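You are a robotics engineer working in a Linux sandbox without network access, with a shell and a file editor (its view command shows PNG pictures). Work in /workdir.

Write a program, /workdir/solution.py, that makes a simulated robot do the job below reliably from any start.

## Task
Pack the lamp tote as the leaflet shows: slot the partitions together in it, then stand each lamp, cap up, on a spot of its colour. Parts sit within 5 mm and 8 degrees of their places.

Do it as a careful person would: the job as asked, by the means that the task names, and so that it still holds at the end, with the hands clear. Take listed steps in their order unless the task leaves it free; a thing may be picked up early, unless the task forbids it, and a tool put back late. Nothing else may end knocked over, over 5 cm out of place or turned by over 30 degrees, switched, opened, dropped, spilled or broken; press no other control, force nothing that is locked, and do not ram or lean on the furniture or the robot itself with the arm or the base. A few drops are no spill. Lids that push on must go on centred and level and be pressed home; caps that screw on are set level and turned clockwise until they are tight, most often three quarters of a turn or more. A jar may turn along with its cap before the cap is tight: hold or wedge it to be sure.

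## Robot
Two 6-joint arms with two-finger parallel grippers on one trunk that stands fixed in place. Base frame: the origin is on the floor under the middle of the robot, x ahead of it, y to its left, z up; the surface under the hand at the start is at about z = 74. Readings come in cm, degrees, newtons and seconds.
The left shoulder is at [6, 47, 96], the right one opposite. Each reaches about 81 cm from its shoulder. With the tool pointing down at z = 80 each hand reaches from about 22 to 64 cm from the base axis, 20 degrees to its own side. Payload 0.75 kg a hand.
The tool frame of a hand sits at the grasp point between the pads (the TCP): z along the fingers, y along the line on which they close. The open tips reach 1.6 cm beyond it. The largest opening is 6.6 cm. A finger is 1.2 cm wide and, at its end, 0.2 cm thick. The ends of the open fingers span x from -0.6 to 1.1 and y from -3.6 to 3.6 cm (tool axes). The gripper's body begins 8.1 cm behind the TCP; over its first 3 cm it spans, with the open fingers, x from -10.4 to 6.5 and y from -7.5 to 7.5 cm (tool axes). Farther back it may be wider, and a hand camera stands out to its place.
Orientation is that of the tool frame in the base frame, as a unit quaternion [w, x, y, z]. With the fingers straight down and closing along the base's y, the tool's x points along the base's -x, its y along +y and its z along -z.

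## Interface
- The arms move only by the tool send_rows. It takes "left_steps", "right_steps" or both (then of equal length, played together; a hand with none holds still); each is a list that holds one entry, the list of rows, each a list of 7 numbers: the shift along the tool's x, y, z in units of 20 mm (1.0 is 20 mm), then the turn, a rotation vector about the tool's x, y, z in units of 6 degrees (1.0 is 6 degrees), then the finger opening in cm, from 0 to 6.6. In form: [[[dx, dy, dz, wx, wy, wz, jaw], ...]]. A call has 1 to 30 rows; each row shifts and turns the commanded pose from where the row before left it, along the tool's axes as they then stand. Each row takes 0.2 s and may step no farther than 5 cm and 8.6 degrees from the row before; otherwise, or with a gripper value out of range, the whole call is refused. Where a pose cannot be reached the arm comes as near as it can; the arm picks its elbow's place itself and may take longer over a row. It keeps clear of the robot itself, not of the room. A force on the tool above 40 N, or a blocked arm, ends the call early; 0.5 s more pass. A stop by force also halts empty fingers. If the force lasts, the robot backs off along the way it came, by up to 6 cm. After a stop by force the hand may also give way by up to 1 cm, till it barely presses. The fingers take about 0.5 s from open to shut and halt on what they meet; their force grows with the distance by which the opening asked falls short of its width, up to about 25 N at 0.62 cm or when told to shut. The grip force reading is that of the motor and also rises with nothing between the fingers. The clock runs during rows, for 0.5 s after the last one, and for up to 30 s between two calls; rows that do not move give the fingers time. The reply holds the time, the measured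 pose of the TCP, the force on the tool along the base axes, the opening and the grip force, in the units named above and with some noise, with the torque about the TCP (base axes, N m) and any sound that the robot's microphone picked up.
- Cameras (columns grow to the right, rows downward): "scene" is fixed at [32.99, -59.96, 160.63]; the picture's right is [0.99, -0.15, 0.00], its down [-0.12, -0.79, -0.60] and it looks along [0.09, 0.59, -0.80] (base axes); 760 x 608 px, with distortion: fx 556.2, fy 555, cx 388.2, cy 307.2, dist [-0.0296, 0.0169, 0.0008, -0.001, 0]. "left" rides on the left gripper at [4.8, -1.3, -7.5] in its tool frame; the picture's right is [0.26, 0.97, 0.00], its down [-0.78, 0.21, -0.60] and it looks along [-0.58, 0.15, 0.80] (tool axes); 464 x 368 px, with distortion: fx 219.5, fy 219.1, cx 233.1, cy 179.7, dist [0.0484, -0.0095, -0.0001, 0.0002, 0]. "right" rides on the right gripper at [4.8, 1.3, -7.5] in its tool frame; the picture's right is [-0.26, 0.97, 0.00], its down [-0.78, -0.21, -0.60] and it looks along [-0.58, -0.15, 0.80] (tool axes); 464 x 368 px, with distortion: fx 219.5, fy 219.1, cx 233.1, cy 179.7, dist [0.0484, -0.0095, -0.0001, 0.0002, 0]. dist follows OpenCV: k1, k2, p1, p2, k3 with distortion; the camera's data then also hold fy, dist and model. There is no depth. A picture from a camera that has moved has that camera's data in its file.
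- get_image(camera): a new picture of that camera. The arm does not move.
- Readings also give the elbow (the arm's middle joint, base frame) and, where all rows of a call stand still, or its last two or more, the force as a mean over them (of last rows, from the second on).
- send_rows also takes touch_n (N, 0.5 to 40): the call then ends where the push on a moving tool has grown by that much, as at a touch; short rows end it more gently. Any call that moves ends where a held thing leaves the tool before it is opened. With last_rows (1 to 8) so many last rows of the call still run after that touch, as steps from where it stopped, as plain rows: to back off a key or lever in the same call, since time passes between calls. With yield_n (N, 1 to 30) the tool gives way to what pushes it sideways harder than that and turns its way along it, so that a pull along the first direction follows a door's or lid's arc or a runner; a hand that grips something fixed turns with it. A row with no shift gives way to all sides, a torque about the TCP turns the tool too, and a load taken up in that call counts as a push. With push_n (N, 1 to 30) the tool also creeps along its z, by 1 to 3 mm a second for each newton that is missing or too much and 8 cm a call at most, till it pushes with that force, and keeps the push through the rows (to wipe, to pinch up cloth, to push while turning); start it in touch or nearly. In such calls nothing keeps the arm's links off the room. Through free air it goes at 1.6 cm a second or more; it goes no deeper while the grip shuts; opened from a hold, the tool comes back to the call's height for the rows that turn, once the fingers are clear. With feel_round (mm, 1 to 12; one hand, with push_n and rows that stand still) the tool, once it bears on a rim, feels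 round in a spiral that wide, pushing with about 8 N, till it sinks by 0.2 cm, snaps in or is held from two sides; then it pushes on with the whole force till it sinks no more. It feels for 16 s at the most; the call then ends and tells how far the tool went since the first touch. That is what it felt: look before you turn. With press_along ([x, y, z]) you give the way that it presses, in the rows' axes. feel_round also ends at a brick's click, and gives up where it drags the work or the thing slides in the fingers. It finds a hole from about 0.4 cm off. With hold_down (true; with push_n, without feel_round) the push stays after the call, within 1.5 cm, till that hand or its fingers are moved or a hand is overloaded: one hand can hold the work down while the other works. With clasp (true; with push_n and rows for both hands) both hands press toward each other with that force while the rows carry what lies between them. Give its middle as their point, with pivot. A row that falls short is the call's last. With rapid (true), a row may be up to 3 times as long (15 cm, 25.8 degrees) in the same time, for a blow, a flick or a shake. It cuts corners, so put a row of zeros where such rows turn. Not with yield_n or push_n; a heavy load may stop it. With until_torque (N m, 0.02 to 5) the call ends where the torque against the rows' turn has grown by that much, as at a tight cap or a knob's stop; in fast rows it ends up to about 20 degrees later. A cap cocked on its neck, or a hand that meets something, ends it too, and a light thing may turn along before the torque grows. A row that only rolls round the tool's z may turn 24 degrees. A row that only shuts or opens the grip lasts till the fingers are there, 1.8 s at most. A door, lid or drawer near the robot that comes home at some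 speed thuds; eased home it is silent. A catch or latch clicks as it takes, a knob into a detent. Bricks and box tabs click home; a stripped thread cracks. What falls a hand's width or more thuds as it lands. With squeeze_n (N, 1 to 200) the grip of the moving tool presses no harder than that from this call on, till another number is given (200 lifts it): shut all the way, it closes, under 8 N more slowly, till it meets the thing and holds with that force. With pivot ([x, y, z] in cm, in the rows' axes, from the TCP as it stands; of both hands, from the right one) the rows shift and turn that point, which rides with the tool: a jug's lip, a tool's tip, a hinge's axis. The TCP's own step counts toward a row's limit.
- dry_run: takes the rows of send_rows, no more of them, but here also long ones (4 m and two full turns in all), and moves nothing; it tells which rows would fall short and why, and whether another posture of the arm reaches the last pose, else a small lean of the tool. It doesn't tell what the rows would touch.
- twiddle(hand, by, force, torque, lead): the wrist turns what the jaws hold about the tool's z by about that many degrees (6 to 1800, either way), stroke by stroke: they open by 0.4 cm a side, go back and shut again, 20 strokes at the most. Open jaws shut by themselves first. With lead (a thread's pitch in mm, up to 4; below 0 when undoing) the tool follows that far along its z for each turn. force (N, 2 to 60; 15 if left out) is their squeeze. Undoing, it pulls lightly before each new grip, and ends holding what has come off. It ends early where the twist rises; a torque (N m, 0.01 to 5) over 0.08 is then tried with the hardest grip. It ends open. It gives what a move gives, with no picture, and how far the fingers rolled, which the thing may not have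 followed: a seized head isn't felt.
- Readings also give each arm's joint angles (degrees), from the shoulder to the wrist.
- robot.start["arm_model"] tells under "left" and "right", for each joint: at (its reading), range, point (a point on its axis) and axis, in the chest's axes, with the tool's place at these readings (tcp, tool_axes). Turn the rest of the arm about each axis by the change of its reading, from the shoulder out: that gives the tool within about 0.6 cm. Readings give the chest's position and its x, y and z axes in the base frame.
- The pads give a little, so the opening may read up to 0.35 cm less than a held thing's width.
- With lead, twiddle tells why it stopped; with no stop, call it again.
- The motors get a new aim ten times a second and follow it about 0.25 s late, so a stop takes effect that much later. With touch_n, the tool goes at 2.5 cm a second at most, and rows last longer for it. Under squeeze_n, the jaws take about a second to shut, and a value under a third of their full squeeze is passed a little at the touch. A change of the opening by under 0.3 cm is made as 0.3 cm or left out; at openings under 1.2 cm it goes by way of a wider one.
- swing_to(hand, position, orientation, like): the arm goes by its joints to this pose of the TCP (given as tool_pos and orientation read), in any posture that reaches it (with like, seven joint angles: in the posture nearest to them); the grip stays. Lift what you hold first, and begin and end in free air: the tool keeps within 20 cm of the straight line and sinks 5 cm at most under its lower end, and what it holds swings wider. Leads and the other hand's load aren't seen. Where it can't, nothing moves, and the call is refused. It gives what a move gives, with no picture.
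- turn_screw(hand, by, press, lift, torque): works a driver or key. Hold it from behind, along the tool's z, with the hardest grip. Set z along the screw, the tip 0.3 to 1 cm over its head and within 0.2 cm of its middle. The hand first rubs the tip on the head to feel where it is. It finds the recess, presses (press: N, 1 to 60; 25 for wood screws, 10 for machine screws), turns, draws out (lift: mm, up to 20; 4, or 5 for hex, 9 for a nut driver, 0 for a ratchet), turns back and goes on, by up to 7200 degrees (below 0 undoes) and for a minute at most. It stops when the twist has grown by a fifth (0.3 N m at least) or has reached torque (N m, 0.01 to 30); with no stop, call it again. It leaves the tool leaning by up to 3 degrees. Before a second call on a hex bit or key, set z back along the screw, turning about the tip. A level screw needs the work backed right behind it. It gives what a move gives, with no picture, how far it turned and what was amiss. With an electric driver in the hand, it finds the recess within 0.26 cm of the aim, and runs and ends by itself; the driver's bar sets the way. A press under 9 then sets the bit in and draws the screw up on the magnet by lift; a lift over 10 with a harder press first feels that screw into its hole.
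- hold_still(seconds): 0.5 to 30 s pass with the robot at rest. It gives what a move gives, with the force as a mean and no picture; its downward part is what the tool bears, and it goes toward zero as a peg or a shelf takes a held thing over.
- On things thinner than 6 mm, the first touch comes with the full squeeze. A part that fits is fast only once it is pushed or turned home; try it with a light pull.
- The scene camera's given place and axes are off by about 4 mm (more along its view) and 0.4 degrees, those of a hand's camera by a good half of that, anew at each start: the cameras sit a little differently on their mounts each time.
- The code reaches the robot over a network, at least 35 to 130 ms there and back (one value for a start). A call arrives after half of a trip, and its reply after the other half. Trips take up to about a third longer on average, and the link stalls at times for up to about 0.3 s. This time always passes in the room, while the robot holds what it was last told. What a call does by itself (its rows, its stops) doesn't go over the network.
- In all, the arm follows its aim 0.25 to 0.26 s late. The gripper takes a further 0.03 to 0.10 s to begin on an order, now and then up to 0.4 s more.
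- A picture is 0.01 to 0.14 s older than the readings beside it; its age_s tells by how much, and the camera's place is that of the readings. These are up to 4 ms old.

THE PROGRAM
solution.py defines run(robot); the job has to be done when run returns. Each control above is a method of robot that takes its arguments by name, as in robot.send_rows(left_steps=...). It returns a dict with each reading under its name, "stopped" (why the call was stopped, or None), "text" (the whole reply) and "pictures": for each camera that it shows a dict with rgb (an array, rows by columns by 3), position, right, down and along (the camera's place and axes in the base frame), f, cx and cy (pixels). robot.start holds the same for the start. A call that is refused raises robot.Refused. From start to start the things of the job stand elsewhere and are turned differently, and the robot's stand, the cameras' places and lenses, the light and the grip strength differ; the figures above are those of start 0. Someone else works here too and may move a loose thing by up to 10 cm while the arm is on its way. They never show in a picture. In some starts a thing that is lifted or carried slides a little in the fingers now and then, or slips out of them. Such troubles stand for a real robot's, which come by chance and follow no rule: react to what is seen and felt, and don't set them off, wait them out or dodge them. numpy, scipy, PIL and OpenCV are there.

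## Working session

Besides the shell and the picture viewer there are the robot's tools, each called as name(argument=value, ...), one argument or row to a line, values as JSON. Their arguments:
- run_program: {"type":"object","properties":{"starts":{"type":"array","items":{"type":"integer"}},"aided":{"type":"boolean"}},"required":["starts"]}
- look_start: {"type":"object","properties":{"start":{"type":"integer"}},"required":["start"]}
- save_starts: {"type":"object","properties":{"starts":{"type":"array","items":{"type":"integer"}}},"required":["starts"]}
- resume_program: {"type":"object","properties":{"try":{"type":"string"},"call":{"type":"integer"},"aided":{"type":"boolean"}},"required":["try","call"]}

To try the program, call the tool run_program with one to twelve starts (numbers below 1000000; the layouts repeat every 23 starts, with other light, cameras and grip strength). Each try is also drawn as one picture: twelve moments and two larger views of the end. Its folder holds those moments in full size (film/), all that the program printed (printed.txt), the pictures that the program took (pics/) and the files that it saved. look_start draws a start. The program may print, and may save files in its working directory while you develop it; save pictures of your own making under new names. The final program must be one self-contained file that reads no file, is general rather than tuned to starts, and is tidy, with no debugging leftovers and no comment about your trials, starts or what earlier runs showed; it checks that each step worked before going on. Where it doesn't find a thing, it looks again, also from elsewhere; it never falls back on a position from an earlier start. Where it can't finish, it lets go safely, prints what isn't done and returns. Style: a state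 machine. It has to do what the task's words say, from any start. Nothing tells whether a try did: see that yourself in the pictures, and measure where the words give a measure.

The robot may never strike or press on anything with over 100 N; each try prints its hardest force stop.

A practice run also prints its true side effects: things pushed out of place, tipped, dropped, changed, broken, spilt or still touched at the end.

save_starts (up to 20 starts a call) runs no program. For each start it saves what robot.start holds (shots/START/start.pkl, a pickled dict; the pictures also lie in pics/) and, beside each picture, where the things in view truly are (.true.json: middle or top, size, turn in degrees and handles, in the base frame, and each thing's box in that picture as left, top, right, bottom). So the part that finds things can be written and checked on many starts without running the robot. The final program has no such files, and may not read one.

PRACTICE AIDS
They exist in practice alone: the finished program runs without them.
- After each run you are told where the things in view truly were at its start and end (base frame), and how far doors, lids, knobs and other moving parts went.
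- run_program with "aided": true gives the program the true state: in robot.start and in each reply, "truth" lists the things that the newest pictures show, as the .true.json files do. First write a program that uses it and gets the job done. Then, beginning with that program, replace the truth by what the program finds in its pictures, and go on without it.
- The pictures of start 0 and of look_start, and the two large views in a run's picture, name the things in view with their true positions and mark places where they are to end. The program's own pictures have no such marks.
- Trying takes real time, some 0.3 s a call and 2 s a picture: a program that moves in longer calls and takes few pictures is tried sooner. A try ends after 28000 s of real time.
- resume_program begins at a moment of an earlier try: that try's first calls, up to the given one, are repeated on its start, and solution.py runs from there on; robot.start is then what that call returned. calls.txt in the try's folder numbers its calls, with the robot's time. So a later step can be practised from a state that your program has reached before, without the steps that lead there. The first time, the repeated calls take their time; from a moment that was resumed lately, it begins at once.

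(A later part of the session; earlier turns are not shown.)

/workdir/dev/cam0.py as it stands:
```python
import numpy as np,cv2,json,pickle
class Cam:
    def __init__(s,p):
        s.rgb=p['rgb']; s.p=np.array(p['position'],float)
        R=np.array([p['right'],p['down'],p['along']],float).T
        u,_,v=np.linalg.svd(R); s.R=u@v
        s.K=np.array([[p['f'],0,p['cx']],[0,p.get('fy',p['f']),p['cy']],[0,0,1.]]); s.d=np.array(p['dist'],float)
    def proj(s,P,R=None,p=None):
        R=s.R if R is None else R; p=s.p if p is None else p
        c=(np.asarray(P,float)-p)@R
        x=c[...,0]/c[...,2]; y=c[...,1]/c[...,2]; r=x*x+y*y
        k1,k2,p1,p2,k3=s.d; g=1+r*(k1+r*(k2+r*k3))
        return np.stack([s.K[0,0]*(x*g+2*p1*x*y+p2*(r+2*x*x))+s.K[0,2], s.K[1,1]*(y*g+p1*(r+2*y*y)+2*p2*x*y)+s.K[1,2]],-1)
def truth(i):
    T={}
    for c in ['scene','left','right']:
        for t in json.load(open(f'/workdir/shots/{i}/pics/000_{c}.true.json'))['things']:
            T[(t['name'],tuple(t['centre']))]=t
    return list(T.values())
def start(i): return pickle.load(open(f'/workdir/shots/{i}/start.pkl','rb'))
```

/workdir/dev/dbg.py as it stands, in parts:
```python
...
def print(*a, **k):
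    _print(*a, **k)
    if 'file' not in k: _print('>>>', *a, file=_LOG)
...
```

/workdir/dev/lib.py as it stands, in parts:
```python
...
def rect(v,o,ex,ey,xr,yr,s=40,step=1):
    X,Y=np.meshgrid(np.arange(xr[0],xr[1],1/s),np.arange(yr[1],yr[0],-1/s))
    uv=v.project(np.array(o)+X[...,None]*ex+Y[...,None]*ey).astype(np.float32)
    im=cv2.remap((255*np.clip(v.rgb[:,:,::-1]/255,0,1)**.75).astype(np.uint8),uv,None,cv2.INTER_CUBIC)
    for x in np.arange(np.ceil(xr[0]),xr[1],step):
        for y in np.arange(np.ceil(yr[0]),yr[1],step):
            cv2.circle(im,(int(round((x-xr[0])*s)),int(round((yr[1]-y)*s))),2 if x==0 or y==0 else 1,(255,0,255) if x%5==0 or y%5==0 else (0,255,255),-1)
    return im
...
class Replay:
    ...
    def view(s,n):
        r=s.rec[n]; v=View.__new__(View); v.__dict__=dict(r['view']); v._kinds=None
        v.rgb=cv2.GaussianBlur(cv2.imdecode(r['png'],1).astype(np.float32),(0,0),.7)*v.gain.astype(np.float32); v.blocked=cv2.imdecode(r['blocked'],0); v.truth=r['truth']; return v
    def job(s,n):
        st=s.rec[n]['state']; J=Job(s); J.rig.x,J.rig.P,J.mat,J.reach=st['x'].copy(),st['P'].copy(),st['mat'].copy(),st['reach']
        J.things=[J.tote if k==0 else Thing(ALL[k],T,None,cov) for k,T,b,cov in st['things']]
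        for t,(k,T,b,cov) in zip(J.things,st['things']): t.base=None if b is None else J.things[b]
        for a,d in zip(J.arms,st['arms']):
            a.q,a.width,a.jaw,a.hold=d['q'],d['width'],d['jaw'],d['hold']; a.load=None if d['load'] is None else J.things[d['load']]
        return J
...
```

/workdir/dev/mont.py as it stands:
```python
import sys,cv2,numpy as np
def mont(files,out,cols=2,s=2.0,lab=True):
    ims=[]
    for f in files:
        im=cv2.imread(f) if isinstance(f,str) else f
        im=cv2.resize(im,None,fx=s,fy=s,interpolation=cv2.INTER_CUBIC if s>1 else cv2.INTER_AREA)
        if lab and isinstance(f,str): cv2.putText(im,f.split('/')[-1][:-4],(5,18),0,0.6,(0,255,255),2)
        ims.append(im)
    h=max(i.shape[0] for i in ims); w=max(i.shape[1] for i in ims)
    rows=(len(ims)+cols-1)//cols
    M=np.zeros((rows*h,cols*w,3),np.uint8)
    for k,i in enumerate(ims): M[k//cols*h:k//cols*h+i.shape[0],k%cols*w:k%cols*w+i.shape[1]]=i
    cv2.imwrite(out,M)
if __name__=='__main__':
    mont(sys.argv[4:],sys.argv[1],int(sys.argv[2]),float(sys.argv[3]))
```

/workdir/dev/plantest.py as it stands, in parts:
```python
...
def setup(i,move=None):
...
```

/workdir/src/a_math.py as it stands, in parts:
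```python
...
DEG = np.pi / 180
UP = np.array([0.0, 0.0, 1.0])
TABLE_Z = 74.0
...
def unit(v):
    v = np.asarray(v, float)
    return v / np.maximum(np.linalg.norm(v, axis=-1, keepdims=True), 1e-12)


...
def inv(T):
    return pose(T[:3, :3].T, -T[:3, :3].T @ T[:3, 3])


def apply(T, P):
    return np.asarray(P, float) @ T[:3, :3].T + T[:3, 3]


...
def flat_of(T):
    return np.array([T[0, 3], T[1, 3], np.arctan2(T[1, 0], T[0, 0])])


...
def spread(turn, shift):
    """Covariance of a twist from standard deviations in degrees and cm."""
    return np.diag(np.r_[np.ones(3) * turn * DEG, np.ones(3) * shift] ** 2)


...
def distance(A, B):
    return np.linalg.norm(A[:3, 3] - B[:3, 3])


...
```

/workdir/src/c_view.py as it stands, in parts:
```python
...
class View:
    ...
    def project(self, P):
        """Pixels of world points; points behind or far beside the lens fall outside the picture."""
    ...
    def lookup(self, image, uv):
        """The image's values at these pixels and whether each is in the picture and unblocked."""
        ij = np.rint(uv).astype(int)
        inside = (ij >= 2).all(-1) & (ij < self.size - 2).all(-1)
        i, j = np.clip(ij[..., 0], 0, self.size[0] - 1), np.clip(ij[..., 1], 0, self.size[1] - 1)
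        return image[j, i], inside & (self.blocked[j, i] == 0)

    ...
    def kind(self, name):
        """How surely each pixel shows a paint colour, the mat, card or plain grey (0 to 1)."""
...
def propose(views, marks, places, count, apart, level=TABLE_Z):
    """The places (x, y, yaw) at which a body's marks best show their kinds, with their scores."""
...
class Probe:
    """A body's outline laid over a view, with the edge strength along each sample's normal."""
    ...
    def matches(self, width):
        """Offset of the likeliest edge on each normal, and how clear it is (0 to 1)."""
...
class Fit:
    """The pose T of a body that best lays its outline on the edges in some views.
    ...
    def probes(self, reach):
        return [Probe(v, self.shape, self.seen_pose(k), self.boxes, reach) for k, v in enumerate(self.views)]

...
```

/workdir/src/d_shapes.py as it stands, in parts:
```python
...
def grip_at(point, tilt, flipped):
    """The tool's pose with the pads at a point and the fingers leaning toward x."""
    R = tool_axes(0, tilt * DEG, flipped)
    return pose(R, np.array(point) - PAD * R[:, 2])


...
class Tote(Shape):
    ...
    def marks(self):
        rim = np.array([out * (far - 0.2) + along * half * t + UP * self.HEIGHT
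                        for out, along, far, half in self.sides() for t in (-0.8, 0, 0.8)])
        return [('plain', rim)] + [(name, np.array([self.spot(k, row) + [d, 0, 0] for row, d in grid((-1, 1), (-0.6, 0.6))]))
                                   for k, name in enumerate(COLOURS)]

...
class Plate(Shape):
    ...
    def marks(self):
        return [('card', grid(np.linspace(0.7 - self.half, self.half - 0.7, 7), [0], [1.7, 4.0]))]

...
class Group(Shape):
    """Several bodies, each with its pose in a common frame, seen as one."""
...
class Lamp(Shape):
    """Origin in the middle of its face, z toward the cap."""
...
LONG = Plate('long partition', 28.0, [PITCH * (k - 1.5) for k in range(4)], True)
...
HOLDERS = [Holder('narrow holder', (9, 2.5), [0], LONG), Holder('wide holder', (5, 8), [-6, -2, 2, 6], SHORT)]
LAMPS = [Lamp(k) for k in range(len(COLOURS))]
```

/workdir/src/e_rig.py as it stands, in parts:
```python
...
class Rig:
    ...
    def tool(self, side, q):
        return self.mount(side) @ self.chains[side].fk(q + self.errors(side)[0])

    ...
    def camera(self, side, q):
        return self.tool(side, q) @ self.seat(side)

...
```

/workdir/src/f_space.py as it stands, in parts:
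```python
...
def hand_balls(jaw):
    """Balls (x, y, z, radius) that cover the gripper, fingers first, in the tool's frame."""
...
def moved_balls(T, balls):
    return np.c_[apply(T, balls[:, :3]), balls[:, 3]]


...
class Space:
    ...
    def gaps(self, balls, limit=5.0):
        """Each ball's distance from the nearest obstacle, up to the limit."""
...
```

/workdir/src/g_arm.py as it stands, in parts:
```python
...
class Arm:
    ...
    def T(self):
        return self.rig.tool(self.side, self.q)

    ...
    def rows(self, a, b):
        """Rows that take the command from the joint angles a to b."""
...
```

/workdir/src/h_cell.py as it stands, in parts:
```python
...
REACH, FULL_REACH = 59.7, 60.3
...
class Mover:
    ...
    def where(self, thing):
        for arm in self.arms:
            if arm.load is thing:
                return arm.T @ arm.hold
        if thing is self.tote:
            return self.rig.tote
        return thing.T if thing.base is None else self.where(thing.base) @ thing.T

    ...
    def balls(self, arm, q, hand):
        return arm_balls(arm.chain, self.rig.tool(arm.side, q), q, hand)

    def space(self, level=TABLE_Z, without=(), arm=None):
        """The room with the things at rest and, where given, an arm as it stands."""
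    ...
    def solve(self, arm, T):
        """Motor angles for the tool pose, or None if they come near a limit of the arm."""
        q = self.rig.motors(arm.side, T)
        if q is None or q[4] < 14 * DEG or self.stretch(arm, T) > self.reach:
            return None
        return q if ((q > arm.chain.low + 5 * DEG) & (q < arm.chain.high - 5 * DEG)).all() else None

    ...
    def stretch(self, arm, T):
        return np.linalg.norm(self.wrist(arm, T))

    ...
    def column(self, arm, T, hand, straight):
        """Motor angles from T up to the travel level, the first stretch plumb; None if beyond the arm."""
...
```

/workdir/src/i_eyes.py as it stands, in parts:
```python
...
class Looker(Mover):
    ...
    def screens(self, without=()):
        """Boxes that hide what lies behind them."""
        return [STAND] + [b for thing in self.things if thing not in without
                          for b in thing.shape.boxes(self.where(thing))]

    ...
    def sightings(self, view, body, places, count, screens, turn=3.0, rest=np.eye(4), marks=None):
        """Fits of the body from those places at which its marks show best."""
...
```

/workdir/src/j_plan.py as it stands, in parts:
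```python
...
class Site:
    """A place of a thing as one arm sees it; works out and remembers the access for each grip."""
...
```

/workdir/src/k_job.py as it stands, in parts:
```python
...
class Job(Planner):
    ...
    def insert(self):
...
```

View /workdir/tmp/a.png

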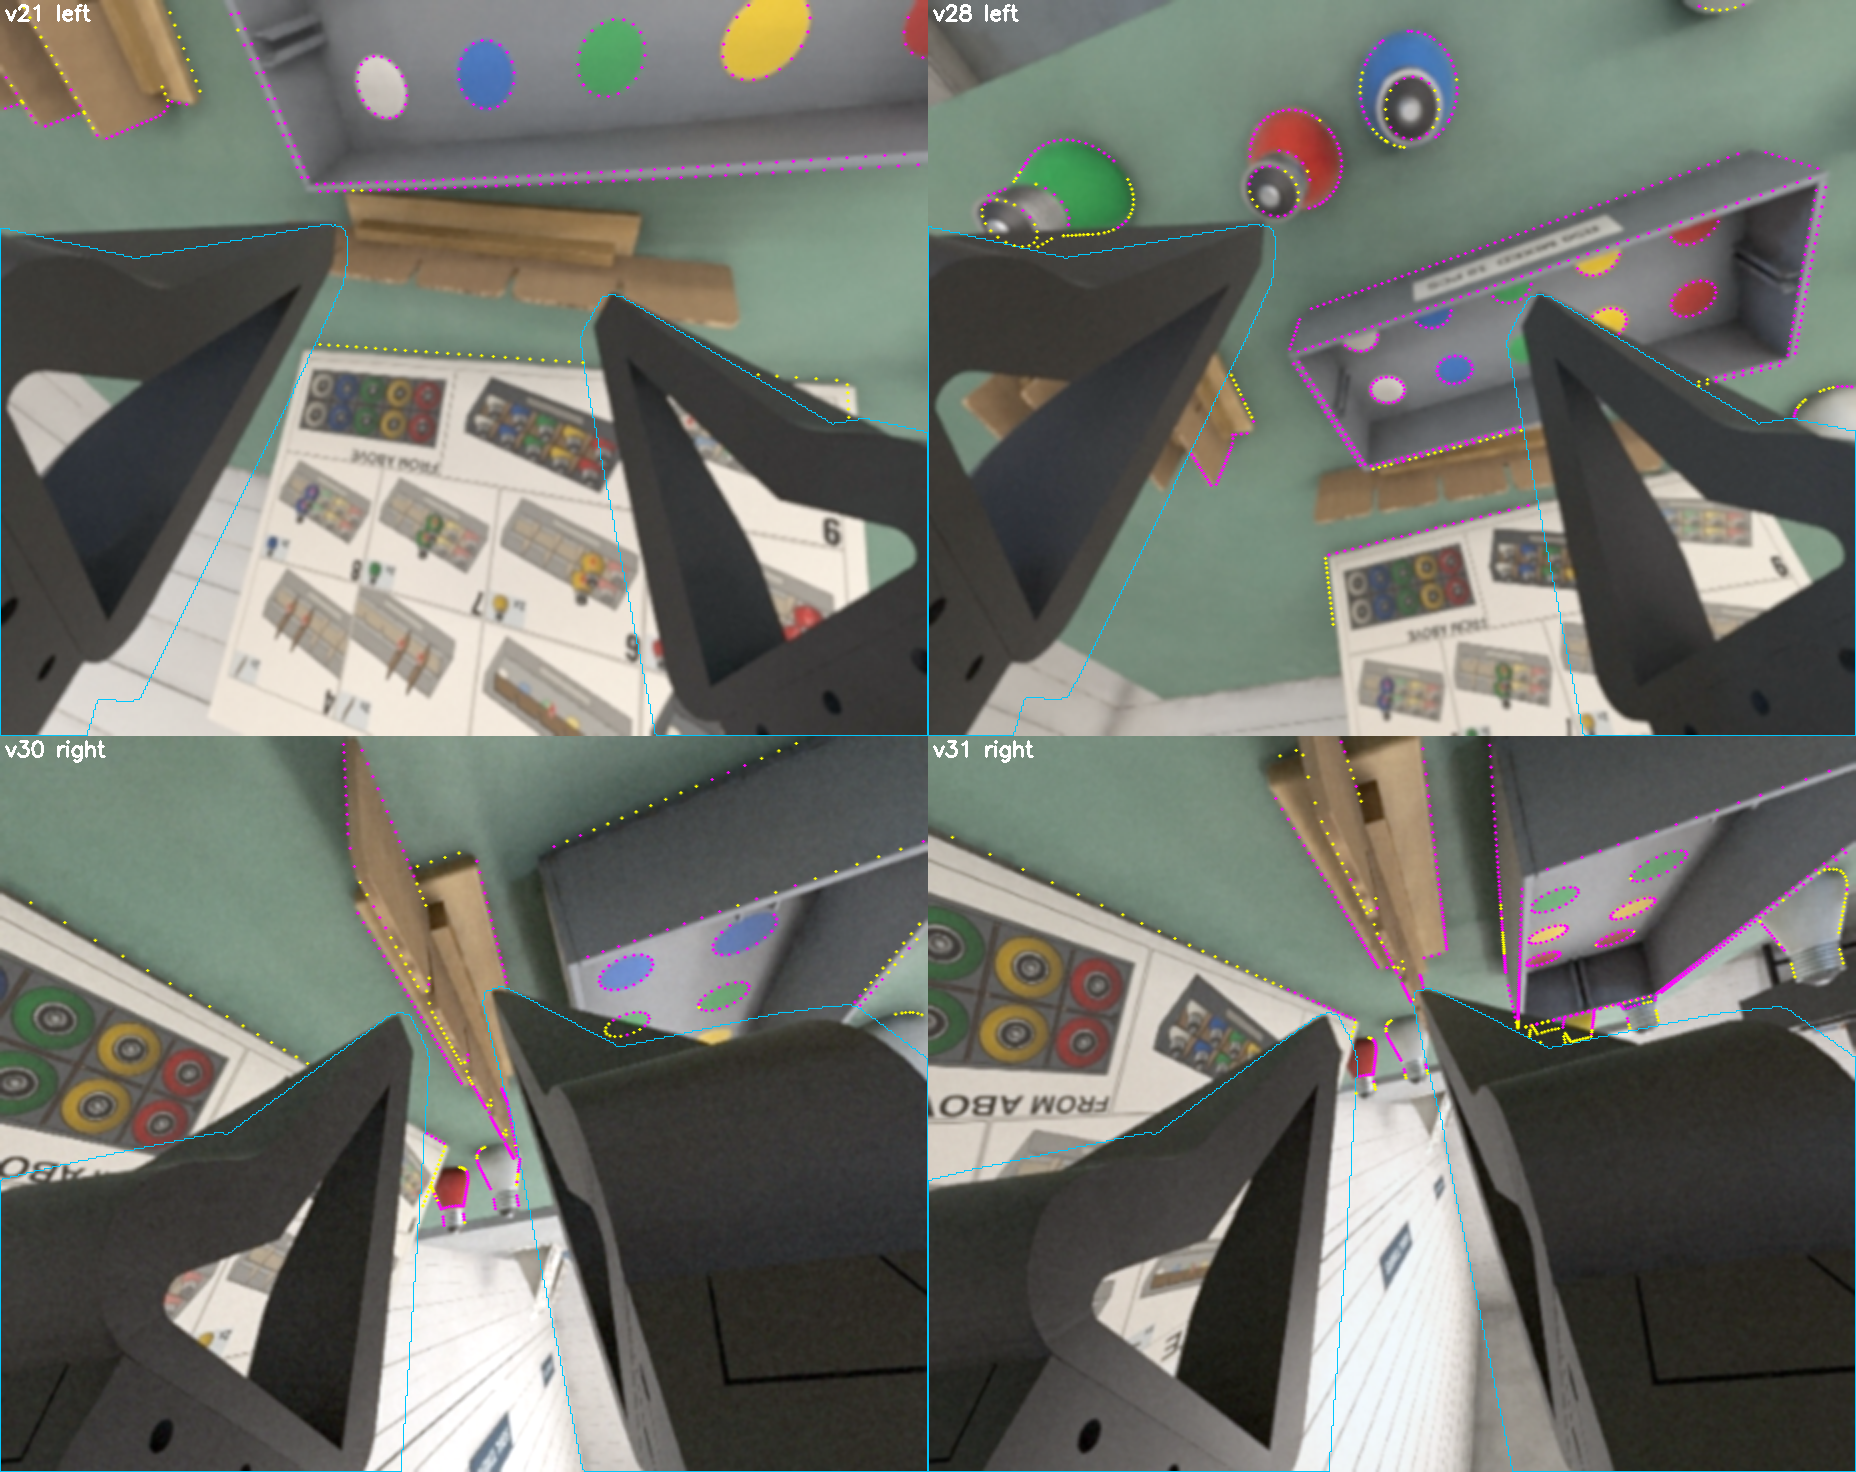

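```bash
cd /workdir; cat > tmp/t.py <<'E'
import sys; sys.path.insert(0,'/workdir/dev')
from plantest import *
r=Replay('012_start1'); J=r.job(21); v=r.view(21); holder=HOLDERS[0]
body = Group([(holder, np.eye(4))] + [(holder.plate, seat) for seat in holder.seats])
places = J.places(v, yaws=np.arange(0, 180, 5) * DEG)
card, _ = v.lookup(v.kind('card'), v.project(np.c_[places[:, :2], np.full(len(places), TABLE_Z + 1)]))
print([(flat_of(T),s) for T,s in propose([v],body.marks(),places[card>.3],5,2.0)])
for f in J.sightings(v,body,places[card>.3],5,J.screens()): print(flat_of(f.T),f.hits,f.seen)
for i,side in ((1,1),(9,0)):
    J=setup(i); th=[t for t in J.things if t.shape is LONG][0]; P=J.where(th); arm=J.arms[side]; J.reach=FULL_REACH
    print(arm.chain.low/DEG,arm.chain.high/DEG)
    S=Site(J,arm,th,P,False)
    for tilt in (30,40,50):
      for turn in LONG.TURNS:
        g=grip_at((-12.6,0,3.5),tilt,0); T=P@turn@g; q=J.solve(arm,T)
        if q is None: continue
        hand, load = hand_balls(LONG.JAW), moved_balls(inv(g), LONG.balls())
        path=J.column(arm,T,np.vstack([hand,load]),3.0)
        print(i,tilt,q/DEG,J.stretch(arm,T),path and len(path))
        for q in path or []:
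            b=J.balls(arm,q,hand); gp=S.space.gaps(b); A=J.rig.tool(arm.side,q)
            print('    ',A[:3,3]-T[:3,3],'%.1f'%gp.min(),gp.argmin(),'%.2f'%S.space.gaps(moved_balls(A,load)).min())
E
OMP_NUM_THREADS=1 python tmp/t.py
```

```text
[(array([62.   , -2.   ,  1.571]), np.float64(0.6642066420664207)), (array([ 51.6  , -27.6  ,   1.658]), np.float64(0.6493506493506493)), (array([62.   ,  0.4  ,  1.571]), np.float64(0.6312292358803986)), (array([ 52.4  , -25.2  ,   1.658]), np.float64(0.6130268199233716)), (array([ 53.2  , -30.   ,   1.745]), np.float64(0.6027949940074574))]
[61.615 -1.444  1.529] 53 130
[61.677  0.478  1.527] 92 134
[-175. -104.    2. -175. -105. -175.] [175.  70. 178. 175. 126. 175.]
1 50 [ 18.957  64.873  48.063  55.938  59.051 -95.163] 57.48026247316592 10
     [-0. -0. -0.] 2.6 41 -0.18
     [-0.    -0.     0.978] 3.6 41 -0.18
     [-0.    -0.     1.956] 4.4 31 0.58
     [-0.    -0.     2.933] 5.0 0 1.55
     [-0.    -0.     3.911] 5.0 0 2.52
     [-0.    -0.     4.889] 5.0 0 3.50
     [-0.     0.     5.867] 5.0 0 4.47
     [-0.     0.     6.844] 5.0 0 5.00
     [-0.    -0.     7.822] 5.0 0 5.00
     [-0.  -0.   8.8] 5.0 0 5.00
[-175. -104.    2. -175. -105. -175.] [175.  70. 178. 175. 126. 175.]
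9 40 [ 24.64   62.36   47.971  41.987  53.126 -77.393] 57.50010145323268 10
     [0. 0. 0.] -0.5 31 -0.18
     [-0.     0.     0.978] 0.4 25 -0.18
     [-0.     0.     1.956] 1.3 25 0.58
     [0.    0.    2.933] 2.0 21 1.55
     [-0.    -0.     3.911] 2.8 21 2.52
     [0.    0.    4.889] 3.6 17 3.50
     [-0.     0.     5.867] 4.3 17 4.47
     [0.    0.    6.844] 5.0 0 4.60
     [0.    0.    7.822] 5.0 0 4.76
     [ 0.  -0.   8.8] 5.0 0 5.00
9 50 [ 22.462  61.637  54.794  58.678  49.899 -93.04 ] 56.26187317076988 10
     [0. 0. 0.] -1.6 31 -0.18
     [0.    0.    0.978] -0.6 31 -0.18
     [0.    0.    1.956] 0.3 31 0.58
     [0.    0.    2.933] 1.3 25 1.55
     [0.    0.    3.911] 2.1 21 2.52
     [0.    0.    4.889] 2.9 21 3.50
     [0.    0.    5.867] 3.8 21 4.47
     [0.    0.    6.844] 4.7 17 4.60
     [0.    0.    7.822] 5.0 0 4.76
     [0.  0.  8.8] 5.0 0 5.00
```

```bash
cd /workdir; cat > tmp/t.py <<'E'
import sys; sys.path.insert(0,'/workdir/dev')
from lib import *
r=Replay('012_start2'); ims=[]
print([t for t in r.rec[100]['truth'] if 'red' in t['name']][0])
for n in range(70,150):
    J=r.job(n); v=r.view(n); c=[a for a in J.arms if a.load is not None and a.load.shape in LAMPS]
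    if not c or c[0].side==v.side: continue
    J2=r.job(n+2); a=[x for x in J2.arms if x.side==c[0].side][0]
    if a.load is None: continue
    T=c[0].T@a.hold
    if T[2,3]<80: continue
    d=unit((T[:3,3]-v.T[:3,3])*[1,1,0]); ex=np.cross(d,UP); sight=unit(apply(T,[0,0,4])-v.T[:3,3]); print(n,np.degrees(np.arcsin(sight[2])),distance(v.T,T))
    ey=np.cross(ex,sight); o=apply(T,[0,0,4])
    im=rect(v,o,ex,ey,(-3.5,3.5),(-5,4.5),60,step=100)
    p=Probe(v,a.load.shape,T,[],3)
    P=apply(T,p.samples[:,:3]); e=v.T[:3,3]; Q=e+(P-e)*((o-e)@sight/((P-e)@sight))[:,None]
    for q in Q: cv2.circle(im,(int(((q-o)@ex+3.5)*60),int((4.5-(q-o)@ey)*60)),1,(255,0,255),-1)
    ims.append(im)
mont(ims[:8],'/workdir/tmp/a.png',4,1)
E
python tmp/t.py
```

```text
{'name': 'red reflector lamp', 'centre': [46.5, 7.3, 78.2], 'size': [5.0, 5.0, 7.7], 'yaw': -104.0, 'tilt': 0, 'foot_top_z': [74.4, 82.1]}
78 -19.360710345976422 20.996115779130108
86 -14.370926499057674 27.621415765721945
94 -26.065628471288242 26.683833543704743
102 -10.055636899597683 21.174110104446772
110 -8.21730936043467 21.730097346707765
118 -9.74178360367494 21.370589668493487
126 -9.531865034588813 21.401471323171346
134 -25.630995530832056 26.68584143416638
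142 -19.642343671420385 20.937245408534057
```

View /workdir/tmp/a.png

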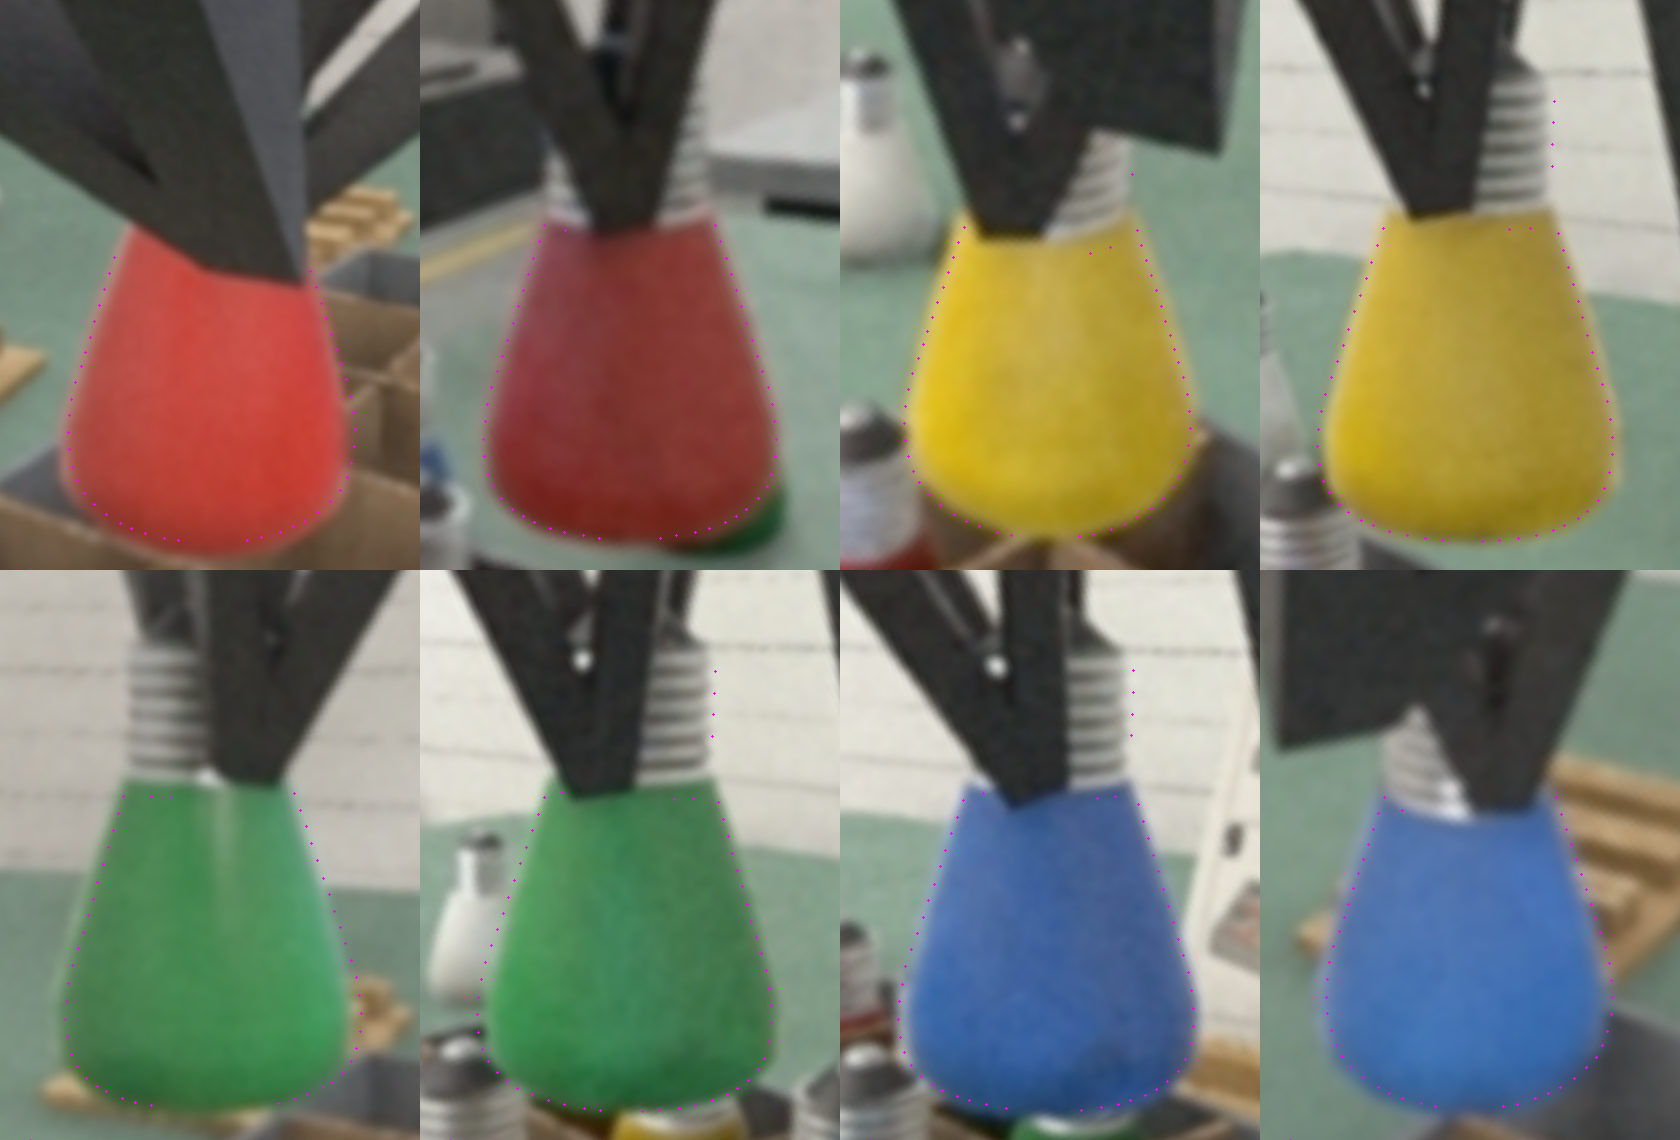

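```bash
cd /workdir; cat > tmp/t.py <<'E'
import sys; sys.path.insert(0,'/workdir/dev')
from lib import *
data=[]
for run in ('012_start2','012_start3','012_start4'):
  r=Replay(run)
  for n in range(70,len(r.rec)-3):
    J=r.job(n); v=r.view(n); c=[a for a in J.arms if a.load is not None and a.load.shape in LAMPS]
    if not c or c[0].side==v.side or r.rec[n+1]['view']['side']!=c[0].side: continue
    J2=r.job(n+2); a=[x for x in J2.arms if x.side==c[0].side][0]
    if a.load is None: continue
    T=c[0].T@a.hold
    if T[2,3]<80 or a.load.shape.colour==4: continue
    vs=[v,r.view(n+1)]
    for x in vs: x.T=J2.rig.camera(x.side,x.q); x.doubt=spread(.15,.1)
    data.append([vs,a.load.shape.colour,T,J.screens([c[0].load])])
print(len(data))
Z=np.array([0,.15,.5,1.0,1.6,2.5,3.7,5.05]); R=np.array([1.95,2.22,2.45,2.5,2.43,2.15,1.78,1.36]); NECK=5.08; SH=7.25; SEAL=1.1
for it in range(6):
    Lamp.GLASS=np.c_[Z,R]; Lamp.NECK=NECK; Lamp.SHOULDER=SH; Lamp.SEAL=SEAL; rows=[]; sh=[]
    for d in data:
        L=Lamp(d[1]); f=Fit(d[0],L,d[2],spread(1.5,.2),d[3],True); d[2]=f.T; sh.append(f.share)
        for k,p in enumerate(f.probes(4)):
            o,c=p.matches(1.5); g=p.J[:,3:]@f.T[:3,:3]; S=p.samples; rad=unit(S[:,:3]*[1,1,0]); gn=np.linalg.norm(g,axis=1)
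            rows.append(np.c_[S[:,2],np.hypot(S[:,0],S[:,1]),o/gn,(g*rad).sum(1)/gn,g[:,2]/gn,np.full(p.n,k)][c>.3])
    A=np.vstack(rows); print('share %.3f'%np.mean(sh))
    gl=(A[:,0]<Z[-1]-.01)&(abs(A[:,1]-1.3)>1e-6)
    B=np.stack([np.interp(A[gl,0],Z,e) for e in np.eye(len(Z))],1)*A[gl,3:4]; w=1/(1+(A[gl,2]/.06)**2)
    dR=np.linalg.solve(B.T@(B*w[:,None])+3*np.eye(len(Z)),B.T@(w*A[gl,2])); R=R+dR
    nk=abs(A[:,0]-NECK)<1e-6; NECK+=np.median(A[nk,2]/A[nk,4])
    cp=(A[:,0]>5.5)&(abs(A[:,1]-1.3)<1e-6); se=(abs(A[:,0]-SH)<1e-6)&(abs(A[:,1]-SEAL)<1e-6)
    x=np.linalg.lstsq(A[se,3:5],A[se,2],rcond=None)[0]
    print(R,NECK,'cap dr',np.median(A[cp,2]/A[cp,3]),cp.sum(),'seal',x,se.sum(),np.median(A[se,2]),np.median(A[se,3:5],0))
E
OMP_NUM_THREADS=1 python tmp/t.py
```

```text
25
share 0.855
[1.957 2.218 2.445 2.492 2.434 2.176 1.79  1.339] 5.0270052960983485 cap dr 0.025091740732258686 7 seal [0.011 0.005] 310 0.0051378632197108184 [0.766 0.222]
share 0.885
[1.972 2.214 2.443 2.488 2.436 2.186 1.796 1.328] 5.029744521919498 cap dr 0.020336356705228716 8 seal [ 0.01  -0.004] 315 0.003055931033114576 [0.764 0.193]
share 0.900
[1.985 2.21  2.442 2.485 2.437 2.189 1.799 1.321] 5.031113350463021 cap dr 0.015011868778631716 8 seal [ 0.008 -0.001] 313 0.002673976437860779 [0.762 0.193]
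share 0.902
[1.999 2.208 2.441 2.484 2.437 2.191 1.801 1.315] 5.035156522503614 cap dr 0.01970531400528381 8 seal [ 0.01  -0.004] 319 0.002595353506988579 [0.763 0.138]
share 0.903
[2.011 2.202 2.44  2.482 2.438 2.192 1.802 1.309] 5.035767241145106 cap dr 0.015731952328250514 8 seal [ 0.01  -0.003] 320 0.0018082558960467046 [0.764 0.153]
share 0.902
[2.027 2.195 2.44  2.482 2.438 2.192 1.804 1.305] 5.037752112514827 cap dr 0.02007658824018485 8 seal [ 0.01  -0.001] 319 0.0018087139789330475 [0.763 0.139]
```

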